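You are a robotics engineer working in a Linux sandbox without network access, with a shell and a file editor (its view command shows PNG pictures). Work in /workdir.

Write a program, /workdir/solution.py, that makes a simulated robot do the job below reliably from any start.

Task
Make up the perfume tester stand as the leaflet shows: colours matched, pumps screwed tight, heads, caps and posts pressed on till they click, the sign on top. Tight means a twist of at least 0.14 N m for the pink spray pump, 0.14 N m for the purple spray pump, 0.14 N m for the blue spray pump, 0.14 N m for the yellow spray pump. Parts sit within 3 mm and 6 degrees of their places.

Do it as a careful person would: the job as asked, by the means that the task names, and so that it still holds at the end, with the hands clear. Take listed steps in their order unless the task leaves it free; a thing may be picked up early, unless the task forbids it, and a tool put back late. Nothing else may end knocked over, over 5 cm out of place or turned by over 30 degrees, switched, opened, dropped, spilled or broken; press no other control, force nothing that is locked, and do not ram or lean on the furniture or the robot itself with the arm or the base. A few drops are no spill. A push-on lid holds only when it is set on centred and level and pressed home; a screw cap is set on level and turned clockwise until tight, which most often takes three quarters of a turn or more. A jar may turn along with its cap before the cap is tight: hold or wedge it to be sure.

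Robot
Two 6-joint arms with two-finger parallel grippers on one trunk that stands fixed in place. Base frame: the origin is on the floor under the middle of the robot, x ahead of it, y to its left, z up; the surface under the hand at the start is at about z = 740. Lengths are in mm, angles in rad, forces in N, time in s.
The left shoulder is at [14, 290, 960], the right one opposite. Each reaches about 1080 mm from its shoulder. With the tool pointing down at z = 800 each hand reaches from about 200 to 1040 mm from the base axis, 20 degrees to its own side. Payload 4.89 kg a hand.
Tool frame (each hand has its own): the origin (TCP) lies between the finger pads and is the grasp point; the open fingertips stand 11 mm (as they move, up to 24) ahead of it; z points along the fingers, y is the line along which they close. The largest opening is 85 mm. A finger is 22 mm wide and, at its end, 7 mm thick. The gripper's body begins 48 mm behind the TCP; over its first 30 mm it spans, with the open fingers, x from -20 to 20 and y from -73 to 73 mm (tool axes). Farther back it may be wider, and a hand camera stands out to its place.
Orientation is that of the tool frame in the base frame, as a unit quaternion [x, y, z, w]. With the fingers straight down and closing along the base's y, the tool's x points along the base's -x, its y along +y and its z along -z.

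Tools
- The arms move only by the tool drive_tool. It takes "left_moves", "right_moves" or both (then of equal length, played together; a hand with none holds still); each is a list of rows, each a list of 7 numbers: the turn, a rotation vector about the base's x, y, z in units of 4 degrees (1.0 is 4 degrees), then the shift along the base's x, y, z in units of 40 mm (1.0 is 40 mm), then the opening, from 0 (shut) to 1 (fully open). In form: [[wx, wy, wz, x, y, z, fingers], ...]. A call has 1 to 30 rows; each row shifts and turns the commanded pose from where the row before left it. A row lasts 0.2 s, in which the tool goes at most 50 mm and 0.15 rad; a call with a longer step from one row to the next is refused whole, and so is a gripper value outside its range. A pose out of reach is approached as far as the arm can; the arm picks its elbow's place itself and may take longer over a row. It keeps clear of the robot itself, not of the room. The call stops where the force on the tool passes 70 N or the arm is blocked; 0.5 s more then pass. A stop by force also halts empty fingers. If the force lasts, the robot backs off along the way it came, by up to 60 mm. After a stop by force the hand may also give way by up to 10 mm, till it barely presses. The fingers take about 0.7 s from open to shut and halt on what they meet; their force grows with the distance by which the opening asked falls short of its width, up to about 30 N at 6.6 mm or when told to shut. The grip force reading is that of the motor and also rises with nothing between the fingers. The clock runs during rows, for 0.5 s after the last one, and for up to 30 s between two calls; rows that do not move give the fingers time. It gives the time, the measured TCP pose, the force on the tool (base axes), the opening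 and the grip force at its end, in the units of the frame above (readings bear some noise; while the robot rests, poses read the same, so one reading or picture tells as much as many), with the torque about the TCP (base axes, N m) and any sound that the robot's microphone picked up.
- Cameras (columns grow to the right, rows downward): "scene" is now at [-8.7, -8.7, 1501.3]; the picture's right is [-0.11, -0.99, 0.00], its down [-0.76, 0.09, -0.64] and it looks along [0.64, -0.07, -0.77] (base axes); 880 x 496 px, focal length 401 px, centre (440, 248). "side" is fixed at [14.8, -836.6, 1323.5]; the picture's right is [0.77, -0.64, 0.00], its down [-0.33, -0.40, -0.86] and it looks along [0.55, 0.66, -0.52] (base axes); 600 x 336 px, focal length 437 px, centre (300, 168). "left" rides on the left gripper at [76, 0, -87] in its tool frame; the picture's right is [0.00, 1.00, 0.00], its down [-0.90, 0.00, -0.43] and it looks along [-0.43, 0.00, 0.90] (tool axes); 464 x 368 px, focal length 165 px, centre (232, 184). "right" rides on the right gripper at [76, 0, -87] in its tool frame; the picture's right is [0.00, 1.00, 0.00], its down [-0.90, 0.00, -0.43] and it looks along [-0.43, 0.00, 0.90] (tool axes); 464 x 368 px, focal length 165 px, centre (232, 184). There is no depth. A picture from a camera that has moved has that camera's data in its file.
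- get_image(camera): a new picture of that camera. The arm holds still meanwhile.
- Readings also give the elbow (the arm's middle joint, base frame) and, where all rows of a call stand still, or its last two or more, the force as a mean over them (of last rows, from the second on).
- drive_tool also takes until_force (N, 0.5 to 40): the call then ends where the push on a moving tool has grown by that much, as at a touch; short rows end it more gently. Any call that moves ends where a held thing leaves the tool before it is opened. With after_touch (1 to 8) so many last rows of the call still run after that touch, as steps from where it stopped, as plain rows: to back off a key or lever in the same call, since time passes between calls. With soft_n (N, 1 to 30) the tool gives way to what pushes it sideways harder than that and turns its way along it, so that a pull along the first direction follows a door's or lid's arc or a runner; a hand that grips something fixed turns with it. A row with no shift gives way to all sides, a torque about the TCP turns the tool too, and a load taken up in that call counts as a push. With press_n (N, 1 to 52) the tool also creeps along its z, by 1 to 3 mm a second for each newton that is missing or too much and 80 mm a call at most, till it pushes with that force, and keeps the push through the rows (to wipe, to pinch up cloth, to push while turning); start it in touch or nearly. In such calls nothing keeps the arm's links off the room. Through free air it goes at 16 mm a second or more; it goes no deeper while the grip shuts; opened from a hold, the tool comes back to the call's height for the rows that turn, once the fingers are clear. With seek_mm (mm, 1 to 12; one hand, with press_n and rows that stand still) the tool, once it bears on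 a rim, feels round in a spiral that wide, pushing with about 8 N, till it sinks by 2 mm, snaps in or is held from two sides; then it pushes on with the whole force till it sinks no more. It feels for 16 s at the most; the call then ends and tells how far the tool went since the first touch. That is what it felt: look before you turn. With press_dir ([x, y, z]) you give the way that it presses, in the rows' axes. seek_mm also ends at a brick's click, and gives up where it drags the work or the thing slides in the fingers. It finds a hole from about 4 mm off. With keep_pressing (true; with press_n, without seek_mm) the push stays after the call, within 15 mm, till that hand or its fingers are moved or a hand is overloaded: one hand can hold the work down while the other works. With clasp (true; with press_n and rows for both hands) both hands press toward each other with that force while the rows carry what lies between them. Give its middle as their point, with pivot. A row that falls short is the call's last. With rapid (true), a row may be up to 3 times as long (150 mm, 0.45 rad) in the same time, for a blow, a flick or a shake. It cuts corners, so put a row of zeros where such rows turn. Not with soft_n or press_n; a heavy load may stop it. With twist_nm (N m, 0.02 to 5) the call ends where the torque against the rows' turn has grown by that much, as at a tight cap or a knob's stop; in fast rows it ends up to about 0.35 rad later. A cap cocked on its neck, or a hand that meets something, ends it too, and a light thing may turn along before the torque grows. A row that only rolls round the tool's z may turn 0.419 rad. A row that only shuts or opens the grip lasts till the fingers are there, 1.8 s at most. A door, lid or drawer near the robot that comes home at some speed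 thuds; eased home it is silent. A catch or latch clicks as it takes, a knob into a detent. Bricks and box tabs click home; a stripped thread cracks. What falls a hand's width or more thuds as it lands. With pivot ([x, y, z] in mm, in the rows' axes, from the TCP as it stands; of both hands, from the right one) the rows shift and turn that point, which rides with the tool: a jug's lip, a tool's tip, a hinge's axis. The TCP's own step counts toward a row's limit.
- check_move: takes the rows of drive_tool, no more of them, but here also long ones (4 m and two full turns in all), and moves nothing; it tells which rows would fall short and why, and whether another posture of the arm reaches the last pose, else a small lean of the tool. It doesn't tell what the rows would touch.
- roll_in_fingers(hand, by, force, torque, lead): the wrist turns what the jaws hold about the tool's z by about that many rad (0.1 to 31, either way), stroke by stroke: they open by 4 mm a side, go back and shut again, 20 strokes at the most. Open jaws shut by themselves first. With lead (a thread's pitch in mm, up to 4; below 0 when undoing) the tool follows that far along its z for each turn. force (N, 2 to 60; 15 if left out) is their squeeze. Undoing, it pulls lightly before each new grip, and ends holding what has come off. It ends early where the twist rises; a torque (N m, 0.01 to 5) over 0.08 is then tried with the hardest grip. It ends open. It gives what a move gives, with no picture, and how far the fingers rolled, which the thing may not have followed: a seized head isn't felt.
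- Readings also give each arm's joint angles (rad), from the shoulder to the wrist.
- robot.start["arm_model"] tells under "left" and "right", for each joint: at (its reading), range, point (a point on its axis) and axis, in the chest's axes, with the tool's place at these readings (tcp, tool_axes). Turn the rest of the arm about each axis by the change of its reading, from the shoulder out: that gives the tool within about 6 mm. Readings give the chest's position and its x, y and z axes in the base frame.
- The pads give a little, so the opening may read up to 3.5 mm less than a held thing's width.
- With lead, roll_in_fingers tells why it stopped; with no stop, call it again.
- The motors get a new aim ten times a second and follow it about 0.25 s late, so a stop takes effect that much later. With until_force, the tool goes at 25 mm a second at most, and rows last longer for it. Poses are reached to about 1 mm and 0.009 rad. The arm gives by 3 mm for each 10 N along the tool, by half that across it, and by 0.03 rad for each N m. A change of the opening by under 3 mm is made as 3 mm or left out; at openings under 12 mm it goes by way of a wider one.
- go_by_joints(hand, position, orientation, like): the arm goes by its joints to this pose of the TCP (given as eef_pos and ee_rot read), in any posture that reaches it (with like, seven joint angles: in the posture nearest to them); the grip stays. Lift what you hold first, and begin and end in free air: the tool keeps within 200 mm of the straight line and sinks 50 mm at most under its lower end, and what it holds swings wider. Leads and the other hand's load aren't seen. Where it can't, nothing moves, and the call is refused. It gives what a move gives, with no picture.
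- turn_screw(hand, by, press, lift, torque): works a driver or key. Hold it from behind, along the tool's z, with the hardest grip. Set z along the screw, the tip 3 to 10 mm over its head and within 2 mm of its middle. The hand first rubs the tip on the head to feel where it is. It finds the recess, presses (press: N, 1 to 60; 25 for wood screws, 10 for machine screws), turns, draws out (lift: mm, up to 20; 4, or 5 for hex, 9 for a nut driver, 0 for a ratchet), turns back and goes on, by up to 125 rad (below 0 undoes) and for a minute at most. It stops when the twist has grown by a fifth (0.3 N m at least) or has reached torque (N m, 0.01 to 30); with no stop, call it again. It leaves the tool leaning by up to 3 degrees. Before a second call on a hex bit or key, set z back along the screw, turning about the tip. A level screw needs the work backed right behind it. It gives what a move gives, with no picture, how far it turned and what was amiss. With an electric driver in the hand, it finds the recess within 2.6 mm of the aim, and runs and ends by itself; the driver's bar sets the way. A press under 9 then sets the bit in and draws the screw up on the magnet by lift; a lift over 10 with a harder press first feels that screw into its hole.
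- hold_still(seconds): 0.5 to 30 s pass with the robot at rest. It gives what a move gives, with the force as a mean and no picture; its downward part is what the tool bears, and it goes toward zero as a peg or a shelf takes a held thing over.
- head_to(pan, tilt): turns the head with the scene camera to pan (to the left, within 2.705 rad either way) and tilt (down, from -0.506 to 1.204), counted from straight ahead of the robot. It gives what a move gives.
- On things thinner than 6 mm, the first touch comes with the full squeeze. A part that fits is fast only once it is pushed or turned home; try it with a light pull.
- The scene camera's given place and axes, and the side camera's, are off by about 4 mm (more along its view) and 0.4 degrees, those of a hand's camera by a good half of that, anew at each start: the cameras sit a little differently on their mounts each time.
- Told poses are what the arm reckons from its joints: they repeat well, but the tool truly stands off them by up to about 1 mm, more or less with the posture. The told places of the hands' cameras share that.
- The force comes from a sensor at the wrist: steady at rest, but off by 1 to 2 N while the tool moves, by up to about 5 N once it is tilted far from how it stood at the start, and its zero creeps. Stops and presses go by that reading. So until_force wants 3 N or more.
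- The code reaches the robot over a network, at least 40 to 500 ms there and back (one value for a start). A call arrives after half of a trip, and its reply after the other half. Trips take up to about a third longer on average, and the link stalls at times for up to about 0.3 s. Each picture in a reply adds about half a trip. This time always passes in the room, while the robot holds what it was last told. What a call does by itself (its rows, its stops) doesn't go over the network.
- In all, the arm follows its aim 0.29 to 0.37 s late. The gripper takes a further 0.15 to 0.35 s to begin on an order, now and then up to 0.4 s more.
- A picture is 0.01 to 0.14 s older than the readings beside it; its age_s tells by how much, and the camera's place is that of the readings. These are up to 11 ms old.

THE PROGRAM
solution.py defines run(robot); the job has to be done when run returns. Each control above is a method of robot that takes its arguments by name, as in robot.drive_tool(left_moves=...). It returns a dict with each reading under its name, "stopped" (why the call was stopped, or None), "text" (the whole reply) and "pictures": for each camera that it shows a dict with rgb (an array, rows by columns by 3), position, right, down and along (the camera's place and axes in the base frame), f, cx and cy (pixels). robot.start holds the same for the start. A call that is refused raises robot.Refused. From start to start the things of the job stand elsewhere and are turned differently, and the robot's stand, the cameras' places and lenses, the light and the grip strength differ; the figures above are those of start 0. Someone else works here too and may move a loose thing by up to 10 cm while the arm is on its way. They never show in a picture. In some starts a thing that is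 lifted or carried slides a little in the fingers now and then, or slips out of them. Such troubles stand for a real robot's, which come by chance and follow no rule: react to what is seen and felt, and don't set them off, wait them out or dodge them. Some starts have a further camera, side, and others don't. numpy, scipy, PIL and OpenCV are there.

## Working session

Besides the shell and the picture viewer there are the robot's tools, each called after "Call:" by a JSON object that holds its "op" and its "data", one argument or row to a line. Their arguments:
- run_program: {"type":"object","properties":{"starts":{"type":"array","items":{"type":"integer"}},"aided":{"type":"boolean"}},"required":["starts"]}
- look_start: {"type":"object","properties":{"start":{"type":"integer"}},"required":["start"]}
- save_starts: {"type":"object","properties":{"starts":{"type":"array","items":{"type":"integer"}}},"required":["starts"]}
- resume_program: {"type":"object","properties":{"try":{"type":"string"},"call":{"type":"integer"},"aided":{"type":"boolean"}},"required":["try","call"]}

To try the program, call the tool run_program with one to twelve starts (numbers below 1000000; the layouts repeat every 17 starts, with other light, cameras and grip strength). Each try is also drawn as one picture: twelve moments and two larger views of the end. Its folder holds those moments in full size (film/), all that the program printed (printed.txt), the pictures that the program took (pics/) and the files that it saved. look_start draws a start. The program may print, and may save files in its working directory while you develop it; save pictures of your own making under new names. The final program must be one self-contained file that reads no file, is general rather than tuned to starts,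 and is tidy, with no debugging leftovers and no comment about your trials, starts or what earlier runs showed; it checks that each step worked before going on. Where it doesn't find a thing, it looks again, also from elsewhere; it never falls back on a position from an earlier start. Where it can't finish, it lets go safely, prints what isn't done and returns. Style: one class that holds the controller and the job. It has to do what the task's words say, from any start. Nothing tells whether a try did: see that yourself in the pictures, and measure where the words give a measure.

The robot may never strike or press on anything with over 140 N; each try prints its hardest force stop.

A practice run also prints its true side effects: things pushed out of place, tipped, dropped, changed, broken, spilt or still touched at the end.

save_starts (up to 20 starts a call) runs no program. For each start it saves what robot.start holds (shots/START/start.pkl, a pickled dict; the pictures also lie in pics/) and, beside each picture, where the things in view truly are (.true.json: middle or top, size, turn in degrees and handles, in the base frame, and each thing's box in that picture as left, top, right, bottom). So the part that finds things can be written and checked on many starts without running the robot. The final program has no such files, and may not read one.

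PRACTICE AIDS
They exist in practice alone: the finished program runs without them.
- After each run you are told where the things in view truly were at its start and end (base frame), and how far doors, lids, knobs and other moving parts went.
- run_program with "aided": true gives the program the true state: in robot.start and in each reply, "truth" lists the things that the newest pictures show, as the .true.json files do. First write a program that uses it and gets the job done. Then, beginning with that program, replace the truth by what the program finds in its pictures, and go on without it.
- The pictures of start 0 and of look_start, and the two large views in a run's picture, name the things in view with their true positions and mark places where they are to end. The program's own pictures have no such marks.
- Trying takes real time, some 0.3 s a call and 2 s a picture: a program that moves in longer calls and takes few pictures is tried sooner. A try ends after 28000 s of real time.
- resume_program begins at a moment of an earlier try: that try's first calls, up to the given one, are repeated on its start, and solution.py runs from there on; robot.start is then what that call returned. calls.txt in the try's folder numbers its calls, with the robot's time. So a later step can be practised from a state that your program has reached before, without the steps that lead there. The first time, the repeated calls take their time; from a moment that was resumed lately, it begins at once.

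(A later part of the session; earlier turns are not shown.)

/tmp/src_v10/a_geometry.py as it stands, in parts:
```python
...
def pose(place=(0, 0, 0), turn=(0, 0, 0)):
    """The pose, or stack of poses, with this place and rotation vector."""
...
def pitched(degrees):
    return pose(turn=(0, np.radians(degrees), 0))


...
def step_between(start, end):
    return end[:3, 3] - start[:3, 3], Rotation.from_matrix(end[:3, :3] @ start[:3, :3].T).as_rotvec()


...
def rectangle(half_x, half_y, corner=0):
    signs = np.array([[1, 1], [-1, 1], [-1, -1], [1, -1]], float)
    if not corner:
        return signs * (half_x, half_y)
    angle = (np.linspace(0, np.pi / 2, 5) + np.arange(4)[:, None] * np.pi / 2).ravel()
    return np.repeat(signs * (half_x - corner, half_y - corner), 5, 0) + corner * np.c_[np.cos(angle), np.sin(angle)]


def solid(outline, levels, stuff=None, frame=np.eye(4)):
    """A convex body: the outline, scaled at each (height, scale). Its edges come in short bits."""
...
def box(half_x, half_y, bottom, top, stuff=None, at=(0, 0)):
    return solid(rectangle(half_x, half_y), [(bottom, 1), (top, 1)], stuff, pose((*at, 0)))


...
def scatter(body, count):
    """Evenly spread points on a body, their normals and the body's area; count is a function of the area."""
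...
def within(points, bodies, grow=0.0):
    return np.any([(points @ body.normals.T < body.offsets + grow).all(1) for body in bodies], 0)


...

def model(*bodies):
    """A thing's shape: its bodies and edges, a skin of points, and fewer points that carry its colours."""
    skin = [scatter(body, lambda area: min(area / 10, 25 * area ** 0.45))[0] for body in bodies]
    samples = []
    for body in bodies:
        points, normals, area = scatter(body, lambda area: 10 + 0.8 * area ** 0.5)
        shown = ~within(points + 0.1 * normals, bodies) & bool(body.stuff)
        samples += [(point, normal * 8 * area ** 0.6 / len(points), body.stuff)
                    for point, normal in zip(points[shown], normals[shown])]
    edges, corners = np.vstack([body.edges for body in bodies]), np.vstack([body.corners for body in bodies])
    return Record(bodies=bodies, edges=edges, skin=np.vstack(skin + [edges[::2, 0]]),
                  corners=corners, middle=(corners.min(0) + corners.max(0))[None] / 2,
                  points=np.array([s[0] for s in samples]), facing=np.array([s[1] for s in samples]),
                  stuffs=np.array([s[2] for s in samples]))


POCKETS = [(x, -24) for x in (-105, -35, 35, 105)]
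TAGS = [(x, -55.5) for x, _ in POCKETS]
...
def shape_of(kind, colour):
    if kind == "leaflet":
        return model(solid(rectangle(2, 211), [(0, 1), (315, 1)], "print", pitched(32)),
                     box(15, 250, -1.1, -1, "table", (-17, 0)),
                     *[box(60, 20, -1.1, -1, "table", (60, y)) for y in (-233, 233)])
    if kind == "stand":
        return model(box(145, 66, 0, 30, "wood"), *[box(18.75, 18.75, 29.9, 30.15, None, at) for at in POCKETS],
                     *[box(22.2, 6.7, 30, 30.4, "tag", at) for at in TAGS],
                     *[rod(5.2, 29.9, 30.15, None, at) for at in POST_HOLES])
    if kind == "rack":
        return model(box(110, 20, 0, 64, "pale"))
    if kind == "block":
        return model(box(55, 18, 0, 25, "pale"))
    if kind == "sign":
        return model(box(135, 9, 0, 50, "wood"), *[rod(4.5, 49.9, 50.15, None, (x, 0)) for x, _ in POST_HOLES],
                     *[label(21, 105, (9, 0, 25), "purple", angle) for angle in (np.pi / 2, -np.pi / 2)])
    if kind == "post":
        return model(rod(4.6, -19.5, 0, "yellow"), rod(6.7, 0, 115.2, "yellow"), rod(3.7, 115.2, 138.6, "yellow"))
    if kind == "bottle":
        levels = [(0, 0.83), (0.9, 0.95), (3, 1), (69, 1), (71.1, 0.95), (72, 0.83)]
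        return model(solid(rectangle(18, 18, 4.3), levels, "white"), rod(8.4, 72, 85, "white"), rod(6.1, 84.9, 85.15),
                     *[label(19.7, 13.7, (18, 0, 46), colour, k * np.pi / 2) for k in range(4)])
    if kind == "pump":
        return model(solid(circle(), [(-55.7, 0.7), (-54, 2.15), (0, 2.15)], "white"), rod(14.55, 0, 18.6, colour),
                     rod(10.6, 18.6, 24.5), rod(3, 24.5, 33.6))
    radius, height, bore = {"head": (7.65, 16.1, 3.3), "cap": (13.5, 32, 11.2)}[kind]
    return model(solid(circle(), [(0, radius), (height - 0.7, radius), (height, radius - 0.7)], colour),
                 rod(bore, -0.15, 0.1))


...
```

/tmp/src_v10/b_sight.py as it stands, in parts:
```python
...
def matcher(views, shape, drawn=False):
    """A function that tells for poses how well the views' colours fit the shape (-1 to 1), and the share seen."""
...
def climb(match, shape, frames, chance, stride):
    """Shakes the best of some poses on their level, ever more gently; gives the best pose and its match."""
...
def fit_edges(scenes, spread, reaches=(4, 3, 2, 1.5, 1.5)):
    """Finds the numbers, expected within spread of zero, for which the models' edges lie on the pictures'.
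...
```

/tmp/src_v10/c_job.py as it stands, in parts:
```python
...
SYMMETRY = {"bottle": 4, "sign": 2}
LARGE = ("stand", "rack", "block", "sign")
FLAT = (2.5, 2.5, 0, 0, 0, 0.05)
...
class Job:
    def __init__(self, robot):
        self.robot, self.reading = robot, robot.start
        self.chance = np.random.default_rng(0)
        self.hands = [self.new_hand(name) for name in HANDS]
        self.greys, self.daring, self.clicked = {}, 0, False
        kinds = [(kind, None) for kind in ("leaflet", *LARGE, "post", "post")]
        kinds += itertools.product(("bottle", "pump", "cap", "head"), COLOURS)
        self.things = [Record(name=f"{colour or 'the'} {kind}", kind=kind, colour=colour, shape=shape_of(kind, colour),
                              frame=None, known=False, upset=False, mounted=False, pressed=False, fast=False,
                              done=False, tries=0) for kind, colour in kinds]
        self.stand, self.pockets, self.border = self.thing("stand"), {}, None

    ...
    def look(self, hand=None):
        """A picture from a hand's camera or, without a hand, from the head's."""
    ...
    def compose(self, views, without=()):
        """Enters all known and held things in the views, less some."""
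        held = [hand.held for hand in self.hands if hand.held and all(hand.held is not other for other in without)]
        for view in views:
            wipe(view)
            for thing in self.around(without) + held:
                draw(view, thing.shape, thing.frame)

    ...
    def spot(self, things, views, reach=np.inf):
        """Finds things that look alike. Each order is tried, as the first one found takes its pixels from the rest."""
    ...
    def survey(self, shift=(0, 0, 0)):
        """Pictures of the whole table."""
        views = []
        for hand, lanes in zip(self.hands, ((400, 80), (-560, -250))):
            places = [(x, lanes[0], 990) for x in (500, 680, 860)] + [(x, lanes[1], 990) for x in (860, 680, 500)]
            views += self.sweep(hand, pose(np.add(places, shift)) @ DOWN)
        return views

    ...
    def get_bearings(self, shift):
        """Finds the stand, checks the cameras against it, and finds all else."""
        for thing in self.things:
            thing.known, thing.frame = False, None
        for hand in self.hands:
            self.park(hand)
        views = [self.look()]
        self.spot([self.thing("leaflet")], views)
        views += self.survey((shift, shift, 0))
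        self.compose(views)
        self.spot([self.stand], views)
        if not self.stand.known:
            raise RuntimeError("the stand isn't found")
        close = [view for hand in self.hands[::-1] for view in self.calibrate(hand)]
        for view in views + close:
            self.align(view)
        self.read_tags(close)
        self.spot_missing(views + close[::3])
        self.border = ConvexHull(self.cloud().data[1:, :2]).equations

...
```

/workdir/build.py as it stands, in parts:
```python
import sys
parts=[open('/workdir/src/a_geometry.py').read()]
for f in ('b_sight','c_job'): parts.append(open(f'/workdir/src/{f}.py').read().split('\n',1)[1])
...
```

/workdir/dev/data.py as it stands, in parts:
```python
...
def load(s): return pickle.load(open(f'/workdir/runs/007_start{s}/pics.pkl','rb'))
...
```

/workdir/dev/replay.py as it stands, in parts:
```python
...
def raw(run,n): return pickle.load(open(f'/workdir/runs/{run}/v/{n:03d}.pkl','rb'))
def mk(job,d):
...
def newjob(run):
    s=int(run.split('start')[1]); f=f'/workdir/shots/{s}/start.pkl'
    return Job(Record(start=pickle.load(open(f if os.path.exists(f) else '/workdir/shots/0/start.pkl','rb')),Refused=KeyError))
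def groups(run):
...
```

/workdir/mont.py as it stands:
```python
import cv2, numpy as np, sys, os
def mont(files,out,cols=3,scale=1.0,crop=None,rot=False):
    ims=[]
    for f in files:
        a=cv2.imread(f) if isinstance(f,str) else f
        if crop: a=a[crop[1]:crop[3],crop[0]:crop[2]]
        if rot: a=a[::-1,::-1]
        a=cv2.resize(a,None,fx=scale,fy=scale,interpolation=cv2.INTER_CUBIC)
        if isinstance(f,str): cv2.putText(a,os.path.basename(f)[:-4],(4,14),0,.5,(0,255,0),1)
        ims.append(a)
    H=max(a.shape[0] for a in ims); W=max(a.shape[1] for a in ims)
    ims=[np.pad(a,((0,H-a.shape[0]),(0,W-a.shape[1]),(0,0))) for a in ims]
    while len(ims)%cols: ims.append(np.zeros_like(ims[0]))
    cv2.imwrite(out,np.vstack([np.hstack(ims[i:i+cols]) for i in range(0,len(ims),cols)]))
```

```bash
cd /workdir; cat src/b_sight.py; cat dev/replay.py
```

```text
from a_geometry import *
# ---------------------------------------------------------------- pictures

HUES = {  # ranges of hue and of saturation, with the table taken as grey
    "pink": [(327, 361, 0.24, 1.1)], "purple": [(247, 293, 0.22, 1.1)], "blue": [(196, 230, 0.24, 1.1)],
    "yellow": [(41, 55, 0.3, 1.1), (31, 50, 0.6, 1.1)], "wood": [(15, 31, 0.22, 1.1)], "pale": [(30, 42, 0.25, 0.66)]}
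EVIDENCE, SIZE = 60, 0.015
SHOWS = {"tag": COLOURS, "print": (*HUES, "white", "table")}


def view_of(picture):
    rgb, axes = picture["rgb"], np.transpose([picture[axis] for axis in ("right", "down", "along")])
    told = pose(picture["position"], Rotation.from_matrix(axes).as_rotvec())
    return Record(rgb=rgb, size=np.array(rgb.shape[1::-1]), told=told, frame=told, focal=picture["f"],
                  centre=np.array([picture["cx"], picture["cy"]]) - 0.5,
                  hand_depth=np.full(rgb.shape[:2], np.inf, "f4"))


def pixel_of(view, points):
    """Where points, given in the camera's frame, lie in the picture."""
    return points[..., :2] / np.maximum(points[..., 2:], 1) * view.focal + view.centre


def lookup(view, points):
    """The nearest pixels of points in the camera's frame, and whether they are in the picture."""
    pixels = np.rint(pixel_of(view, points)).astype(int)
    kept = np.clip(pixels, 3, view.size - 4)
    return (kept[..., 1], kept[..., 0]), (kept == pixels).all(-1) & (points[..., 2] > 20)


def rays_of(view, columns, rows):
    columns, rows = np.broadcast_arrays(columns - view.centre[0], rows - view.centre[1])
    return np.stack([columns / view.focal, rows / view.focal, np.ones(rows.shape)], -1)


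def on_level(view, rays, z):
    rays = rays @ view.frame[:3, :3].T
    return view.frame[:3, 3] + rays * ((z - view.frame[2, 3]) / np.minimum(rays[..., 2], -1e-3))[..., None]


def depth_of(rays, body, frame, grow=0.0):
    """The depth at which rays from the camera enter a body posed in the camera's frame; inf on a miss."""
    normals = body.normals @ frame[:3, :3].T
    slope = np.tensordot(normals, rays, (1, -1))
    reach = (body.offsets + grow + normals @ frame[:3, 3]).reshape((-1,) + (1,) * (slope.ndim - 1))
    depth = reach / np.where(abs(slope) < 1e-9, 1e-9, slope)
    enter, leave = np.where(slope < 0, depth, 0).max(0), np.where(slope < 0, np.inf, depth).min(0)
    return np.where((0 < enter) & (enter < leave), enter, np.inf)


def wipe(view):
    view.depth = view.hand_depth.copy()
    view.spent = {stuff: np.zeros(view.depth.shape, bool) for stuff in SHOWS["print"]}


def draw(view, shape, frame):
    """Enters a known thing in a view: it hides what lies behind it, and its colours are accounted for."""
    frame = inv(view.frame) @ frame
    for body in shape.bodies:
        corners = placed(frame, body.corners)
        pixels = pixel_of(view, corners)
        low, high = np.clip([pixels.min(0) - 3, pixels.max(0) + 5], 0, view.size).astype(int)
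        if corners[:, 2].max() < 1 or (low == high).any():
            continue
        window = np.s_[low[1]:high[1], low[0]:high[0]]
        depth = depth_of(rays_of(view, np.arange(low[0], high[0]), np.arange(low[1], high[1])[:, None]), body, frame)
        view.depth[window] = np.minimum(view.depth[window], depth)
        covered = cv2.dilate(np.isfinite(depth).astype(np.uint8), np.ones((5, 5))) > 0
        for stuff in SHOWS.get(body.stuff, [body.stuff] if body.stuff else []):
            view.spent[stuff][window] |= covered


def table_colour(view):
    """The colour of the bare table in front of the robot, or None if too little of it is in view."""
    rows, columns = np.mgrid[:view.size[1]:3, :view.size[0]:3]
    rgb, spot = view.rgb[::3, ::3].astype(float), on_level(view, rays_of(view, columns, rows), TABLE)
    value = rgb.max(2)
    bare = (np.isinf(view.depth[::3, ::3]) & (abs(spot[..., :2] - (750, 0)) < (290, 620)).all(2)
            & (rgb.min(2) > 0.72 * value))
    if bare.sum() < 300:
        return None
    return np.median(rgb[bare & (abs(np.log((value + 1) / np.percentile(value[bare] + 1, 30))) < 0.3)], 0)


def sort_colours(view, grey):
    """For each stuff, a map of how well the pixels fit it, from -100 to 100."""
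    rgb = cv2.GaussianBlur(view.rgb.astype("f4"), (0, 0), 0.6) / grey.astype("f4")
    hue, saturation, value = cv2.split(cv2.cvtColor(rgb, cv2.COLOR_RGB2HSV))
    maps = {stuff: ramp(value, 0.25, 0.45) * np.max([
        ramp(abs((hue - (low + high) / 2 + 180) % 360 - 180) - (high - low) / 2, 2, -2)
        * ramp(saturation - least, -0.08, 0.08) * ramp(saturation - most, 0.05, -0.05)
        for low, high, least, most in ranges], 0) for stuff, ranges in HUES.items()}
    around = cv2.medianBlur(np.uint8(np.clip(value, 0.9, 1.3) * 100), 25) / 100
    maps["white"] = cv2.dilate(ramp(value / around, 1.1, 1.4) * ramp(saturation, 0.32, 0.2), np.ones((3, 3)))
    maps["tag"] = np.max([maps[colour] for colour in COLOURS], 0)
    maps["table"] = ramp(value, 1.7, 1.4) * ramp(saturation, 0.26, 0.16)
    paper = ramp(value, 1.45, 1.8) * ramp(saturation, 0.26, 0.16)
    ink = ramp(cv2.morphologyEx(value, cv2.MORPH_BLACKHAT, np.ones((7, 7))) / (value + 0.1), 0.15, 0.3)
    paper = cv2.morphologyEx(paper, cv2.MORPH_CLOSE, np.ones((15, 15)))
    maps["print"] = paper * ramp(cv2.blur(ink * paper, (61, 61)), 0.005, 0.02)
    view.maps = {stuff: np.int8(200 * chance - 100) for stuff, chance in maps.items()}


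def unspent(view, stuff):
    return np.where(np.any([view.spent[one] for one in SHOWS.get(stuff, [stuff])], 0), 0, view.maps[stuff])


def matcher(views, shape, drawn=False):
    """A function that tells for poses how well the views' colours fit the shape (-1 to 1), and the share seen."""
    stuffs, index = np.unique(shape.stuffs, return_inverse=True)
    maps = [np.array([view.maps[stuff] if drawn else unspent(view, stuff) for stuff in stuffs]) for view in views]
    glimpse = 0.02 * norm(shape.facing, axis=1).sum()

    def match(frames):
        agree, seen, whole = np.zeros((3, len(frames)))
        for view, fits in zip(views, maps):
            local = inv(view.frame) @ frames
            near = np.flatnonzero(local[:, 2, 3] > norm(local[:, :2, 3], axis=1) / 2 - 100)
            points = placed(local[near], shape.points)
            facing = shape.facing @ local[near, :3, :3].transpose(0, 2, 1)
            area = np.maximum(-np.einsum("nij,nij->ni", points, facing), 0)
            area *= view.focal ** 2 / np.maximum(np.einsum("nij,nij->ni", points, points), 90 ** 2) ** 1.5
            pixels, inside = lookup(view, points)
            whole[near] += area.sum(1)
            area *= inside & (points[..., 2] < view.depth[pixels] + 3)
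            agree[near] += (area * fits[(index, *pixels)]).sum(1) / 100
            seen[near] += area.sum(1)
        return agree / (seen + 0.08 * whole + glimpse), seen / (whole + glimpse)

    return match


def guesses_for(views, shape, rests, chance, count=6000):
    """Poses in which a shape rests in one of the given ways with a point of it on a pixel of that point's colour."""
    guesses, count = [np.empty((0, 4, 4))], count // len(views)
    for view, stuff in itertools.product(views, sorted(set(shape.stuffs) - {"white"})):
        fitting = cv2.erode(np.uint8(unspent(view, stuff) > 30), np.ones((2, 2)))
        rows, columns = np.nonzero(fitting & np.isinf(view.hand_depth))
        if len(rows):
            pick = chance.integers(len(rows), size=count)
            frames = spun(chance.uniform(0, 2 * np.pi, count)) @ rests[chance.integers(len(rests), size=count)]
            point = placed(frames, chance.choice(shape.points[shape.stuffs == stuff], count)[:, None])[:, 0]
            seen_at = on_level(view, rays_of(view, columns[pick], rows[pick]), point[:, 2])
            guesses.append(nudged(frames, seen_at - point))
    return chance.permutation(np.vstack(guesses))


def climb(match, shape, frames, chance, stride):
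    """Shakes the best of some poses on their level, ever more gently; gives the best pose and its match."""
    radius = norm(shape.corners[:, :2], axis=1).max() + np.ptp(shape.corners[:, 2]) / 4
    score = match(frames)[0]
    while True:
        order = np.argsort(-score)[:400]
        rivals = np.tril(norm(frames[order, None, :3, 3] - frames[order, :3, 3], axis=2) < 30, -1).sum(1)
        order = order[rivals < (5 if stride > 2 else 24)][:24]
        frames, score = frames[order], score[order]
        if stride < 0.7:
            return frames[0], score[0]
        shake = chance.normal(0, stride, (240, 3))
        more = nudged(frames[np.arange(240) % len(frames)], shake * (1, 1, 0), shake * UP * 1.5 / radius)
        frames, score, stride = np.vstack([frames, more]), np.r_[score, match(more)[0]], stride * 0.65


def edges_in(view, shape, frame):
    """The bits of a shape's edges that show with the shape so posed in the camera's frame.

    A flat face that is seen nearly edge-on can't be told from its shadow, so its far edges are left out.
    """
    edges = shape.edges
    towards = unit(inv(frame)[:3, 3] - edges[:, 0])
    first, second = (towards * edges[:, 2]).sum(1), (towards * edges[:, 3]).sum(1)
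    sharp = (edges[:, 2] * edges[:, 3]).sum(1) < 0.5
    edges = edges[np.where(sharp, np.maximum(first, second) > 0.15, first * second < 0)]
    points = placed(frame, edges[:, 0])
    pixels, shown = lookup(view, points)
    shown &= points[:, 2] < cv2.erode(view.depth, np.ones((3, 3)))[pixels] + 4
    for body in shape.bodies:
        shown &= depth_of(points, body, frame, -0.15) > 1
    return edges[shown]


def trace_edges(view, shape, frame, reach):
    """Looks across each shown bit of edge for the picture's own edge, up to about reach pixels off."""
    edges = edges_in(view, shape, frame)
    if not len(edges):
        return None
    pixels = pixel_of(view, placed(frame, edges[:, 0]))
    run = pixel_of(view, placed(frame, edges[:, 0] + edges[:, 1])) - pixels
    across, steps = unit(run)[:, ::-1] * (1, -1), np.arange(-reach - 1.5, reach + 1.6, 0.5)
    grid = (pixels[:, None, None] + steps[:, None, None] * across[:, None, None]
            + np.array([[-1], [0], [1]]) * unit(run)[:, None, None]).reshape(len(edges), -1, 2).astype("f4")
    profile = cv2.remap(view.rgb.astype("f4"), grid, None, cv2.INTER_CUBIC, borderMode=cv2.BORDER_REPLICATE)
    profile = profile.reshape(len(edges), -1, 3, 3).mean(2) @ [[0.33, 0.8, 0.4], [0.33, -0.8, 0.4], [0.33, 0, -0.8]]
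    rise = norm(profile[:, 4:] - profile[:, :-4], axis=2)
    before, middle, after, steps = rise[:, :-2], rise[:, 1:-1], rise[:, 2:], steps[3:-3]
    merit = np.sqrt(middle) * (middle >= before) * (middle > after) * np.exp(-0.5 * (steps / reach) ** 2)
    best = np.arange(len(edges)), merit.argmax(1)
    offset = steps[best[1]] + 0.25 * (before - after)[best] / np.minimum((before - 2 * middle + after)[best], -1e-6)
    length, found = np.minimum(norm(run, axis=1), 3) / 3, merit[best] > 0
    return Record(points=edges[:, 0], pixels=pixels + across * (offset * found)[:, None], across=across, length=length,
                  weight=length * found * ramp(middle[best], 5, 20))


def fit_edges(scenes, spread, reaches=(4, 3, 2, 1.5, 1.5)):
    """Finds the numbers, expected within spread of zero, for which the models' edges lie on the pictures'.

    scenes(numbers) lists (view, shape, pose in the camera's frame). Also gives the share of edge confirmed.
    As the errors along an outline go together, each outline counts as a few measurements only.
    """
    stiffness, numbers = np.diag((0.5 / np.maximum(spread, 1e-4)) ** 2), np.zeros(len(spread))
    for reach in reaches:
        traces = [trace_edges(*scene, reach) for scene in scenes(numbers)]
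        if not any(traces):
            return numbers, 0.0

        def misses(trial):
            return np.concatenate([((pixel_of(view, placed(frame, trace.points)) - trace.pixels) * trace.across).sum(1)
                                   for (view, _, frame), trace in zip(scenes(trial), traces) if trace])

        weight, length = np.hstack([(trace.weight, trace.length) for trace in traces if trace])
        worth = weight * min(EVIDENCE * sum(map(bool, traces)) / length.sum(), 1)
        start = miss = misses(numbers)
        slope = np.transpose([(misses(numbers + step) - start) / 1e-5 for step in 1e-5 * np.eye(len(spread))])
        for _ in range(5):
            pull = slope.T * worth / (1 + (4 * miss / reach) ** 2) ** 1.5
            step = -np.linalg.solve(pull @ slope + stiffness, pull @ start + stiffness @ numbers)
            miss = start + slope @ step
        numbers = numbers + step
    return numbers, weight[abs(miss) < 0.7].sum() / (length.sum() + 1)


def fit_body(views, things, spread, pivot):
    """The change of pose that fits things, as one body, to the views' edges, and the share of edge confirmed.

    The spread tells how far they may shift along and turn about the pivot's axes. Their apparent size is a poor
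    measure of their distance, so it is left free.
    """
    def change(numbers):
        return pivot @ pose(numbers[:3], numbers[3:6]) @ inv(pivot)

    def scenes(numbers):
        moved = change(numbers)
        cameras = [nudged(view.frame, (view.frame - pivot)[:3, 3] * numbers[6]) for view in views]
        return [(view, thing.shape, inv(camera) @ moved @ thing.frame)
                for view, camera in zip(views, cameras) for thing in things]

    numbers, support = fit_edges(scenes, (*spread, SIZE))
    return change(numbers), support
import sys,pickle,re,time,glob,os; sys.path[:0]=['/workdir','/workdir/src','/workdir/dev']
from data import *
from c_job import *
import c_job
def raw(run,n): return pickle.load(open(f'/workdir/runs/{run}/v/{n:03d}.pkl','rb'))
def mk(job,d):
    rgb=cv2.imdecode(d['png'],1); hand=next((h for h in job.hands if h.name==d['hand']),None)
    v=Record(rgb=rgb,size=np.array(rgb.shape[1::-1]),told=d['told'],frame=d['told'],focal=d['focal'],centre=d['centre'],hand_depth=np.full(rgb.shape[:2],np.inf,'f4'),hand=hand,tool=d['tool'],d=Record(**d))
    wipe(v)
    if hand:
        job.align(v); draw(v,gripper(round(d['width'])),d['tool']); v.hand_depth=v.depth
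    g=table_colour(v); G=job.greys.setdefault(d['hand'] or 'scene',[])
    if g is not None: G.append(g)
    sort_colours(v,np.median(G,0) if G else np.full(3,90.))
    return v
def newjob(run):
    s=int(run.split('start')[1]); f=f'/workdir/shots/{s}/start.pkl'
    return Job(Record(start=pickle.load(open(f if os.path.exists(f) else '/workdir/shots/0/start.pkl','rb')),Refused=KeyError))
def groups(run):
    G=[[]]
    for l in open(f'/workdir/runs/{run}/log.txt'):
        m=re.search(r'look (\d+)',l)
        if m: G[-1].append(int(m[1]))
        elif re.search('search the (leaflet|stand)| calibrate ',l) and G[-1]:
            G.append([])
            if len(G)==5: break
    return G[:4]
def bearings(run,stop=False):
    job=newjob(run); G=groups(run); job.views=[]
    def nxt(*a):
        V=[mk(job,raw(run,n)) for n in G.pop(0)]; job.views+=V; return V
    job.park=lambda h:None; job.look=lambda h=None:nxt()[0]; job.survey=nxt; job.sweep=nxt
    if stop: job.spot_missing=lambda views,*a:setattr(job,'used',views)
    job.get_bearings(); return job
def truth_of(views):
    T={}
    for v in views:
        for t in v.d.truth or []:
            if key_of(t['name']): T.setdefault(key_of(t['name']),true_pose(t))
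    return T
def report(job):
    T=truth_of(job.views); bad=[]; E=[]
    for t in job.things:
        if t.frame is None or not t.known: bad.append(t.name+' none'); continue
        if t.kind=='post':
            if abs(t.frame[2,3]-765.5)>2: bad.append(f'post {t.frame[:3,3].round()}')
        F=T.get((t.kind,t.colour))
        if F is None: continue
        e=norm(F[:3,3]-t.frame[:3,3]); a=np.degrees(np.arccos(np.clip(F[:3,2]@t.frame[:3,2],-1,1))); E.append(e)
        if t.kind=='bottle': a=abs((np.degrees(np.arctan2(*(F[:3,:3].T@t.frame[:3,0])[1::-1]))+45)%90-45)
        if e>5 or a>10: bad.append(f'{t.name} {e:.0f}mm {a:.0f}d')
    return f'med {np.median(E):.1f} n={len(E)}',bad
RUNS=['008_start0']+[f'010_start{s}' for s in range(1,13)]
def one(run):
    t=time.process_time(); job=bearings(run); return run,*report(job),f'{time.process_time()-t:.0f}s'
if __name__=='__main__':
    import multiprocessing as mp
    with mp.Pool(2) as p:
        for r in p.imap(one,sys.argv[1:] or RUNS): print(*r,flush=True)
```

```bash
cd /workdir; ls shots | head -50 | tr '\n' ' '; ls shots/0 shots/0/pics; python - <<'E'
import json,glob
for f in glob.glob('shots/0/pics/*scene*.true.json'):
    d=json.load(open(f)); 
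    for t in (d if isinstance(d,list) else d.get('things',d)): print(t if 'eaflet' in str(t) else t['name'])
E
grep -h "search the leaflet" runs/028_*/log.txt runs/027_*/log.txt| cut -c1-160; cat dev/data.py
```

```text
0 1 10 11 12 13 14 15 16 2 3 4 5 6 7 8 9 shots/0:
pics
start.pkl

shots/0/pics:
000_left.json
000_left.png
000_left.true.json
000_right.json
000_right.png
000_right.true.json
000_scene.json
000_scene.png
000_scene.true.json
000_side.json
000_side.png
000_side.true.json
tester stand
pink perfume bottle
purple perfume bottle
blue perfume bottle
yellow perfume bottle
scent sign
pink spray pump
pink spray head
pink dust cap
purple spray pump
purple spray head
purple dust cap
blue spray pump
blue dust cap
yellow spray pump
yellow spray head
   7.6 #3  search the leaflet [v0] inf -> [[813.51 -32.76 741.1 ]z[0. 0. 1.]y-3.9,0.53]  0.3s
   7.2 #3  search the leaflet [v0] inf -> [[ 944.35 -139.85  741.1 ]z[0. 0. 1.]y-9.8,0.47]  0.3s
   7.3 #3  search the leaflet [v0] inf -> [[ 812.75 -144.97  741.1 ]z[0. 0. 1.]y-1.4,0.58]  0.3s
   7.8 #3  search the leaflet [v0] inf -> [[909.83 -35.92 741.1 ]z[0. 0. 1.]y2.6,0.53]  0.3s
   7.4 #3  search the leaflet [v0] inf -> [[ 949.15 -146.84  741.1 ]z[0. 0. 1.]y-7.3,0.56]  0.3s
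   7.4 #3  search the leaflet [v0] inf -> [[836.03 -32.92 741.1 ]z[0. 0. 1.]y0.3,0.56]  0.3s
   7.0 #3  search the leaflet [v0] inf -> [[961.12 108.36 741.1 ]z[0. 0. 1.]y-1.7,0.55]  0.3s
   7.4 #3  search the leaflet [v0] inf -> [[791.59 -23.82 741.1 ]z[0. 0. 1.]y-4.3,0.63]  0.3s
   7.2 #3  search the leaflet [v0] inf -> [[ 839.81 -120.24  741.1 ]z[0. 0. 1.]y-1.3,0.58]  0.3s
   7.1 #3  search the leaflet [v0] inf -> [[952.71 -93.61 741.1 ]z[0. 0. 1.]y-0.0,0.48]  0.3s
   6.9 #3  search the leaflet [v0] inf -> [[ 855.16 -163.54  741.1 ]z[0. 0. 1.]y-6.5,0.52]  0.3s
   6.8 #3  search the leaflet [v0] inf -> [[856.1  -62.52 741.1 ]z[0. 0. 1.]y-0.2,0.64]  0.3s
   7.0 #3  search the leaflet [v0] inf -> [[952.62  98.82 741.1 ]z[0. 0. 1.]y-1.8,0.50]  0.2s
   7.6 #3  search the leaflet [v0] inf -> [[816.16 -30.01 741.1 ]z[0. 0. 1.]y-5.2,0.53]  0.2s
   7.4 #3  search the leaflet [v0] inf -> [[ 858.31 -104.85  741.1 ]z[0. 0. 1.]y-4.2,0.57]  0.3s
   7.2 #3  search the leaflet [v0] inf -> [[947.77 -99.93 741.1 ]z[0. 0. 1.]y-0.9,0.55]  0.3s
   6.8 #3  search the leaflet [v0] inf -> [[ 867.29 -171.8   741.1 ]z[0. 0. 1.]y-9.1,0.51]  0.2s
   7.4 #3  search the leaflet [v0] inf -> [[836.05 -47.03 741.1 ]z[0. 0. 1.]y0.7,0.63]  0.3s
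   7.1 #3  search the leaflet [v0] inf -> [[944.99 -82.27 741.1 ]z[0. 0. 1.]y-5.6,0.57]  0.3s
   7.0 #3  search the leaflet [v0] inf -> [[846.5    8.61 741.1 ]z[0. 0. 1.]y3.0,0.60]  0.3s
   7.4 #3  search the leaflet [v0] inf -> [[1005.48  -92.21  741.1 ]z[0. 0. 1.]y0.8,0.53]  0.3s
   8.2 #3  search the leaflet [v0] inf -> [[ 900.99 -140.26  741.1 ]z[0. 0. 1.]y-2.2,0.51]  0.2s
   7.0 #3  search the leaflet [v0] inf -> [[870.46  55.1  741.1 ]z[0. 0. 1.]y8.6,0.50]  0.2s
   6.7 #3  search the leaflet [v0] inf -> [[933.5  -24.55 741.1 ]z[0. 0. 1.]y1.2,0.60]  0.3s
import sys,pickle,time,glob; sys.path[:0]=['/workdir','/workdir/src']
from mont import mont
import numpy as np
np.set_printoptions(precision=2,suppress=True,linewidth=220)
from a_geometry import *
KIND={'tester stand':'stand','scent sign':'sign','perfume bottle':'bottle','spray pump':'pump','spray head':'head','dust cap':'cap'}
def key_of(name):
    for k,v in KIND.items():
        if name.endswith(k): return v,(name[:-len(k)].strip() or None)
def true_pose(t):
    kind,col=key_of(t['name']); c=np.array(t['centre']); R=spun(np.radians(t['yaw']))
    if kind=='pump' and t['tilt']>45: R=R@pitched(90); c=c+R[:3,2]*10
    elif kind=='pump': c=c+UP*10
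    else: c[2]=t['foot_top_z'][0]
    return nudged(R,c)
def truths(P):
    T={}
    for p in P:
        for t in p.get('truth') or []:
            if key_of(t['name']): T.setdefault(key_of(t['name']),true_pose(t))
    return T
SETS=(1,2,3,6,7,10,14,16)
def load(s): return pickle.load(open(f'/workdir/runs/007_start{s}/pics.pkl','rb'))
from b_sight import *
MOUNT=pose((76,0,-87)); a=np.arcsin(0.43); MOUNT[:3,:3]=np.transpose([[0,1,0],[-np.cos(a),0,-np.sin(a)],[-np.sin(a),0,np.cos(a)]])
def overlay(v,items,scale=3,crop=None,at=None):
    a=cv2.resize(v.rgb[...,::-1].copy(),None,fx=scale,fy=scale,interpolation=cv2.INTER_CUBIC); U=[]
    for sh,T in items:
        C=inv(v.frame)@T; uv=pixel_of(v,placed(C,edges_in(v,sh,C)[:,0])); U.append(uv)
        for q in (uv+.5)*scale-.5: cv2.circle(a,tuple(np.round(q).astype(int)),0 if scale<5 else 1,(0,255,0),-1)
    if crop:
        U=np.vstack(U+[np.empty((0,2))]); c=(U.min(0)+U.max(0))/2*scale if len(U) else np.array([0,0])
        if at is not None: c=np.array(at)*scale
        a=cv2.getRectSubPix(a,(crop,crop),(round(c[0])+.5*(1-crop%2),round(c[1])+.5*(1-crop%2)))
    return a
```

```bash
cd /workdir; export OMP_NUM_THREADS=1 OPENBLAS_NUM_THREADS=1; python - <<'E'
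import cv2,numpy as np
from mont import mont
mont([f'runs/028_start228/v/{n:03d}.jpg' for n in (4,5,6,8,9,10)],'view/b228.png',3,0.62)
E
```

```text
(no output)
```

View /workdir/view/b228.png

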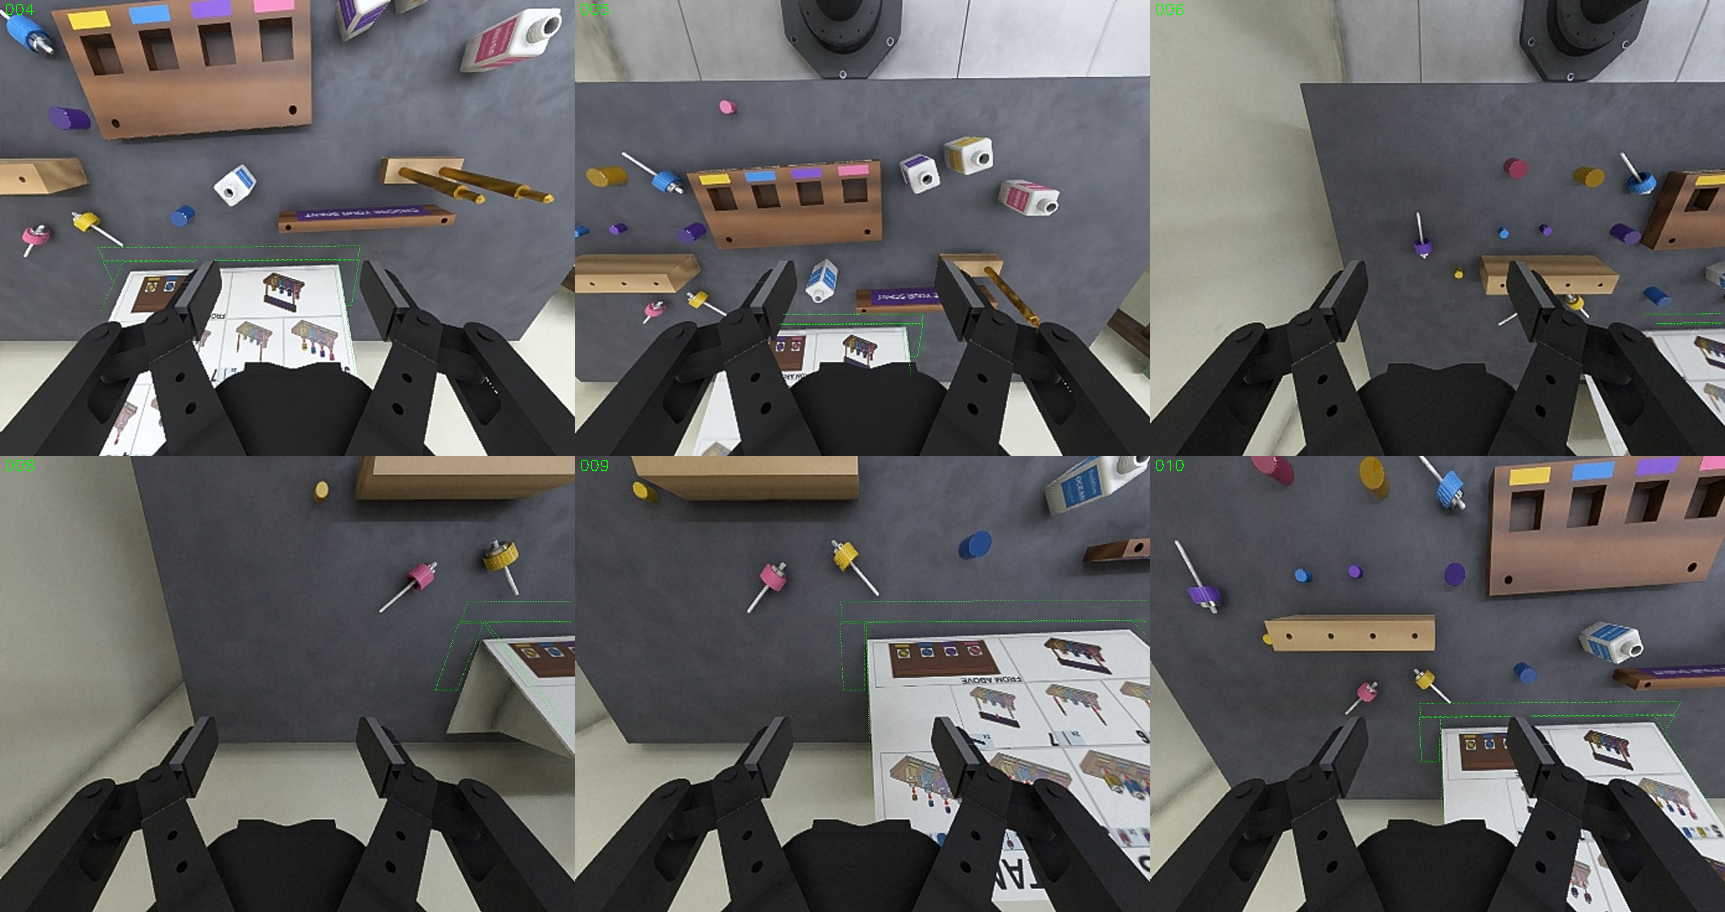

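```bash
cd /workdir; export OMP_NUM_THREADS=1 OPENBLAS_NUM_THREADS=1; cat > dev/leaf.py <<'E'
import sys; sys.path[:0]=['/workdir/dev']
from replay import *
def first(run):
    job=newjob(run); G=groups(run); n=max(max(g) for g in G)+1
    last=raw(run,n)
    for t,(k,c,f,kn,m) in zip(job.things,last['things']): t.frame,t.known,t.mounted=f,kn,m
    # camera corrections
    V=[]
    for g in G:
        for i in g:
            d=raw(run,i); V.append(d)
    tw={}
    for i in range(n,n+60):
        d=raw(run,i)
        if d['hand'] and d['hand'] not in tw: tw[d['hand']]=inv(d['told'])@d['frame']
    for h in job.hands:
        if h.name in tw: h.twist=tw[h.name]
    return job,[mk(job,d) for d in V]
def one(run):
    job,V=first(run); L=job.things[0]; f0=L.frame
    H=[v for v in V if v.hand]
    job.compose(V,[L])
    f1,s1=climb(matcher(H,L.shape),L.shape,f0[None],job.chance,12)
    def sheet(lean,half): return model(solid(rectangle(1,half),[(0,1),(315,1)],'print',pitched(lean)))
    sh=sheet(32,211)
    def scenes(n): 
        F=f1@pose((n[0],n[1],0),(0,0,n[2]))@pose(turn=(0,n[3],0))@np.diag([1,1+n[4],1+n[5],1])
        return [(v,sh,inv(v.frame)@F) for v in H]
    n,sup=fit_edges(scenes,(8,8,.03,.05,.03,.03),(10,8,6,4,3,2,1.5,1.5))
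    f2=f1@pose((n[0],n[1],0),(0,0,n[2]))
    d=lambda a,b:np.r_[(inv(a)@b)[:2,3],np.degrees(step_between(a,b)[1][2])].round(1)
    return run,d(f0,f1),round(s1,2),'edge',d(f0,f2),'lean',round(32+np.degrees(n[3]),1),'half',round(211*(1+n[4]),1),'h',round(315*(1+n[5])),'sup',round(sup,2)
if __name__=='__main__':
    import multiprocessing as mp
    with mp.Pool(2) as p:
        for r in p.imap(one,sys.argv[1:]): print(*r,flush=True)
E
python dev/leaf.py $(ls runs | grep -E '^02[78]_')
```

```text
027_start212 [-6.8 -2.4 -1.2] 0.49 edge [-0.5  3.6  1. ] lean 27.0 half 211.1 h 321 sup 0.73
027_start213 [-14.2  -0.6   1. ] 0.51 edge [-13.   -2.    0.6] lean 29.5 half 210.9 h 320 sup 0.77
027_start214 [  4.2 -18.4   1.1] 0.5 edge [  9.1 -13.6   2.9] lean 28.5 half 211.1 h 322 sup 0.6
027_start215 [ 6.   0.1 -1. ] 0.48 edge [10.3 -1.2  1.4] lean 29.0 half 211.1 h 320 sup 0.82
027_start216 [-20.  -17.5   6.9] 0.38 edge [-18.8  -1.4   9.3] lean 31.3 half 210.8 h 321 sup 0.64
027_start217 [ 1.5 -1.4 -2.2] 0.49 edge [ 6.7  2.2 -0.4] lean 28.9 half 211.8 h 323 sup 0.58
027_start218 [ -9.9 -21.7  10.4] 0.38 edge [ -5.4 -18.1  13. ] lean 29.3 half 210.8 h 321 sup 0.72
027_start219 [ 6.8  9.5 -2.1] 0.47 edge [11.7  6.8 -0.6] lean 28.7 half 212.0 h 324 sup 0.76
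027_start220 [-13.7  17.2  -2.2] 0.5 edge [-8.4 14.6  0. ] lean 27.9 half 211.0 h 320 sup 0.7
027_start221 [  2.6 -14.1   2.7] 0.52 edge [  8.5 -10.8   4. ] lean 28.8 half 211.5 h 325 sup 0.79
027_start222 [-8.8 -5.   1. ] 0.51 edge [-2.8 -6.   3. ] lean 28.7 half 210.4 h 322 sup 0.74
027_start223 [ 6.4  9.4 -3.4] 0.39 edge [11.7  7.4 -1.4] lean 30.0 half 210.9 h 319 sup 0.62
028_start213 [-10.7   4.1  -0.4] 0.51 edge [-10.5   0.9  -0.8] lean 29.4 half 210.9 h 318 sup 0.73
028_start224 [ -0.2 -20.8  10.6] 0.46 edge [  3.  -20.   13.8] lean 29.4 half 211.0 h 318 sup 0.75
028_start225 [-2.6  4.6  4.6] 0.51 edge [3.8 2.7 6.1] lean 29.0 half 210.0 h 321 sup 0.73
028_start226 [-12.   12.2   0.7] 0.48 edge [-10.9   7.8  -0.3] lean 28.0 half 210.5 h 322 sup 0.69
028_start227 [ 0.2 -2.5  3.4] 0.43 edge [4.5 4.7 5.6] lean 29.0 half 211.5 h 323 sup 0.77
028_start228 [12.8  3.9  0.8] 0.53 edge [18.6  0.5  2. ] lean 28.6 half 211.0 h 321 sup 0.64
028_start229 [-14.6  -7.4  -2. ] 0.5 edge [-8.1 -6.4  0.6] lean 27.0 half 210.9 h 326 sup 0.78
028_start230 [ 8.  -9.1 -2.3] 0.52 edge [13.6 -5.5 -0.2] lean 29.1 half 211.3 h 323 sup 0.74
028_start231 [21.6 -4.2 -1.6] 0.47 edge [25.9  0.5 -0. ] lean 29.5 half 211.0 h 327 sup 0.67
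028_start232 [ 0.2 -9.2 -1.8] 0.45 edge [ 6.2 -8.1  0.6] lean 28.7 half 211.4 h 322 sup 0.82
028_start233 [ -8.5 -12.5   4.8] 0.48 edge [-5.3 -7.5  6.8] lean 29.6 half 211.2 h 325 sup 0.75
028_start234 [-18.3  13.4  -1. ] 0.5 edge [-13.1  13.5   0.4] lean 29.1 half 210.7 h 321 sup 0.66
```

```bash
cd /workdir; export OMP_NUM_THREADS=1 OPENBLAS_NUM_THREADS=1; cp -r src /tmp/src_v10b; python - <<'E'
import re
p='src/a_geometry.py'; s=open(p).read()
s=s.replace('[(0, 1), (315, 1)], "print", pitched(32))','[(0, 1), (322, 1)], "print", pitched(29))')
old=s[s.index('def model(*bodies):'):s.index('POCKETS = ')]
new='''def model(*bodies, beside=()):
    """A thing's shape: its bodies and edges, a skin of points, and fewer points that carry its colours.

    Patches of what is seen beside it add to the colours only.
    """
    skin = [scatter(body, lambda area: min(area / 10, 25 * area ** 0.45))[0] for body in bodies]
    samples = []
    for body in (*bodies, *beside):
        points, normals, area = scatter(body, lambda area: 10 + 0.8 * area ** 0.5)
        shown = ~within(points + 0.1 * normals, bodies) & bool(body.stuff)
        samples += [(point, normal * 8 * area ** 0.6 / len(points), body.stuff)
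                    for point, normal in zip(points[shown], normals[shown])]
    edges, corners = np.vstack([body.edges for body in bodies]), np.vstack([body.corners for body in bodies])
    return Record(bodies=bodies, edges=edges, skin=np.vstack(skin + [edges[::2, 0]]),
                  corners=corners, middle=(corners.min(0) + corners.max(0))[None] / 2,
                  points=np.array([s[0] for s in samples]), facing=np.array([s[1] for s in samples]),
                  stuffs=np.array([s[2] for s in samples]))


'''
s=s.replace(old,new)
old=s[s.index('        return model(solid(rectangle(2, 211)'):s.index('    if kind == "stand":')]
new='''        bare = [box(15, 250, -1.1, -1, "table", (-17, 0))]
        bare += [box(60, 20, -1.1, -1, "table", (60, y)) for y in (-233, 233)]
        return model(solid(rectangle(1.5, 211), [(0, 1), (322, 1)], "print", pitched(29)), beside=bare)
'''
s=s.replace(old,new); open(p,'w').write(s)
p='src/c_job.py'; s=open(p).read()
s=s.replace('LARGE = ("stand",','LARGE = ("leaflet", "stand",').replace('for kind in ("leaflet", *LARGE, "post", "post")]','for kind in (*LARGE, "post", "post")]')
s=s.replace('''        views = [self.look()]
        self.spot([self.thing("leaflet")], views)
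        views += self.survey((shift, shift, 0))
        self.compose(views)
        self.spot([self.stand], views)
''','''        views, leaflet = [self.look()], self.thing("leaflet")
        self.spot([leaflet], views)
        views += self.survey((shift, shift, 0))
        self.compose(views, [leaflet])
        for thing in (leaflet, self.stand):
            self.spot([thing], views)
''')
open(p,'w').write(s)
E
cat > dev/leaf2.py <<'E'
import sys; sys.path[:0]=['/workdir/dev']
from replay import *
def one(run):
    job=newjob(run); G=groups(run); L=job.things[0]
    V=[mk(job,raw(run,n)) for n in G[0]]; job.spot([L],V); f0=L.frame
    V+=[mk(job,raw(run,n)) for n in G[1]]; job.compose(V,[L])
    M=job.measure; log=[]
    def m(t,v,s): log.append(t.frame); r=M(t,v,s); log.append(r); return r
    job.measure=m; t=time.process_time()
    job.spot([L],V); t=time.process_time()-t; f1=log[0]; f2=L.frame
    H=[v for v in V if v.hand]; job.compose(V,[L]); sh=L.shape
    def scenes(n): 
        F=f2@pose((n[0],n[1],0),(0,0,n[2]))@pose(turn=(0,n[3],0))
        return [(v,sh,inv(v.frame)@F) for v in H]
    n,sup=fit_edges(scenes,(8,8,.03,.03),(10,8,6,4,3,2,1.5,1.5))
    f3=f2@pose((n[0],n[1],0),(0,0,n[2]))
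    d=lambda a,b:np.r_[(inv(a)@b)[:2,3],np.degrees(step_between(a,b)[1][2])].round(1)
    return run,'head',d(f3,f0),'colour',d(f3,f1),'edge',d(f3,f2),round(log[1],2),'lean',round(np.degrees(n[3]),1),'sup',round(sup,2),f'{t:.1f}s'
if __name__=='__main__':
    import multiprocessing as mp
    with mp.Pool(2) as p:
        for r in p.imap(one,sys.argv[1:]): print(*r,flush=True)
E
python dev/leaf2.py $(ls runs | grep -E '^02[678]_')
```

```text
026_start200 head [10.6 -7.1 -0.2] colour [1.6 3.1 0.3] edge [ 0.8  0.2 -0.2] 0.58 lean 0.6 sup 0.67 3.6s
026_start201 head [ -2.9  23.1 -14.6] colour [-4.8 -5.9 -3.6] edge [ 0.4 -3.5 -1.3] 0.45 lean -0.3 sup 0.49 3.5s
026_start202 head [-2.  -0.3  1.5] colour [-6.2  7.8 -1.4] edge [-0.1  4.1 -0.1] 0.74 lean 0.2 sup 0.78 3.3s
026_start203 head [ 1.8  0.8 -3.6] colour [4.7 0.4 0. ] edge [ 0.1 -0.7  0. ] 0.68 lean 0.9 sup 0.69 3.2s
026_start204 head [ 5.1 -0.1 -3.3] colour [-3.5  3.5 -3.4] edge [ 1.6 -1.3 -1.1] 0.59 lean 2.4 sup 0.65 3.4s
026_start205 head [-2.3  5.7 -4.5] colour [-4.7  0.  -1.7] edge [-0.  -0.6 -0. ] 0.74 lean -0.6 sup 0.72 3.5s
026_start206 head [9.2 6.8 1. ] colour [-0.4  1.3  0.7] edge [ 0.1  0.1 -0.1] 0.7 lean 0.8 sup 0.62 3.2s
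026_start207 head [ 17.9   8.2 -12.9] colour [ -4.3 -10.5  -4.2] edge [-0.1 -5.4 -0.1] 0.73 lean -3.4 sup 0.61 3.2s
026_start208 head [-7.4 -3.6 -4.9] colour [-4.1  1.1 -1.6] edge [-0.5  0.7 -0.3] 0.56 lean 0.3 sup 0.6 3.4s
026_start209 head [ 7.7 -0.4  2.2] colour [4.  0.5 1. ] edge [-0.2 -0.4 -0.2] 0.68 lean -1.3 sup 0.63 3.4s
026_start210 head [-3.3 11.4 -5.5] colour [-5.3  0.5 -1.6] edge [ 0.1 -0.2 -0.1] 0.69 lean 0.5 sup 0.67 3.2s
026_start211 head [-9.9  8.6  1. ] colour [-5.6  1.  -1. ] edge [ 0.9 -0.8  0.6] 0.65 lean -0.6 sup 0.62 3.3s
027_start212 head [-1.2 -3.7 -0.6] colour [-7.2  1.5 -2.5] edge [-1.3 -2.1 -0.6] 0.63 lean -5.2 sup 0.6 3.1s
027_start213 head [10.2 -3.9  0.9] colour [-0.7  2.8  0.9] edge [-0.1 -1.3  0.1] 0.74 lean -1.2 sup 0.65 3.3s
027_start214 head [-2.1 13.2 -3.1] colour [-1.4 -3.3 -2.5] edge [ 2.8 -0.8 -1.1] 0.56 lean 0.0 sup 0.61 3.2s
027_start215 head [-10.   -0.   -0.7] colour [-5.9  2.3 -1.9] edge [ 0.1 -1.7  0.2] 0.65 lean 1.2 sup 0.7 3.2s
027_start216 head [ 17.4   2.6 -12.5] colour [ -0.8 -15.7  -3.8] edge [  2.4 -14.2  -1. ] 0.38 lean -0.7 sup 0.53 3.2s
027_start217 head [ 0.6 -4.9  1.9] colour [-3.6 -1.8  0. ] edge [-0.  -2.4 -0.4] 0.41 lean -0.5 sup 0.43 3.4s
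027_start218 head [  29.5 -112.2   27. ] colour [ 2.7 -4.2 -2.8] edge [ 2.7 -4.2 -2.8] 0.13 lean -1.6 sup 0.15 3.3s
027_start219 head [-10.9  -8.    1.1] colour [-2.3  7.2 -1.4] edge [ 0.7  4.6 -0.2] 0.53 lean -2.0 sup 0.59 3.4s
027_start220 head [ 0.5 -3.8 -6.1] colour [ 1.1  4.4 -5. ] edge [ 4.7 -1.5 -1.5] 0.56 lean 1.7 sup 0.47 3.2s
027_start221 head [-0.1 11.6 -0.1] colour [-6.  -4.5 -1.3] edge [-0.2 -1.2  0.1] 0.77 lean -1.3 sup 0.73 3.2s
027_start222 head [ 3.2  4.8 -3.1] colour [-3.8 -1.3 -0.4] edge [-0.  -1.9 -0. ] 0.7 lean -2.3 sup 0.69 3.3s
027_start223 head [ 30.  -96.1  24.7] colour [-10.2 -11.9  -1.9] edge [-10.2 -11.9  -1.9] 0.13 lean -3.2 sup 0.18 3.3s
028_start213 head [10.3 -3.3  0.7] colour [-0.2  3.5  0.9] edge [-0.1 -1.2  0.1] 0.74 lean -1.2 sup 0.68 3.2s
028_start224 head [  0.4  23.6 -13.9] colour [-4.5 -4.  -3.5] edge [ 0.2 -5.  -0. ] 0.63 lean -2.4 sup 0.56 3.2s
028_start225 head [-2.3 -4.5 -6.1] colour [-2.5 -3.1 -1.8] edge [ 0.8 -2.7 -0.9] 0.52 lean -0.1 sup 0.46 3.4s
028_start226 head [ 10.7 -10.9   0.6] colour [0.9 1.9 0.6] edge [-0.  -0.3  0. ] 0.8 lean -0.6 sup 0.82 3.3s
028_start227 head [  3.8 -10.7  -3.1] colour [ -2.9 -10.2  -3.2] edge [ 1.8 -3.1 -1. ] 0.62 lean -0.3 sup 0.57 3.2s
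028_start228 head [-20.2  -1.7  -1.8] colour [-4.9  0.7 -1.2] edge [ 0.3 -0.5 -0.2] 0.63 lean 0.3 sup 0.65 3.3s
028_start229 head [ 4.7 14.6 -4.1] colour [-3.9  1.  -2. ] edge [-0.2 -0.3 -0.1] 0.73 lean -2.7 sup 0.7 3.4s
028_start230 head [-11.4   5.7   0.4] colour [-8.8  4.1  0.3] edge [-0.  -1.6  0. ] 0.65 lean -0.9 sup 0.64 3.4s
028_start231 head [-29.6   2.1  -0.2] colour [-5.3 -4.3 -0.9] edge [ 0.  -0.3  0. ] 0.68 lean 0.4 sup 0.63 3.3s
028_start232 head [-6.6  7.  -0.5] colour [-6.9  7.8 -1.9] edge [-0.2  1.7 -0.1] 0.71 lean -2.6 sup 0.69 3.3s
028_start233 head [ 7.9  3.3 -6.7] colour [-2.  -5.2 -2.6] edge [ 0.4 -2.8 -0.1] 0.65 lean 0.9 sup 0.6 3.5s
028_start234 head [ 14.1 -14.4  -0.8] colour [-4.   2.7 -1.1] edge [-0.9  1.2 -0.4] 0.42 lean -1.7 sup 0.47 3.4s
```

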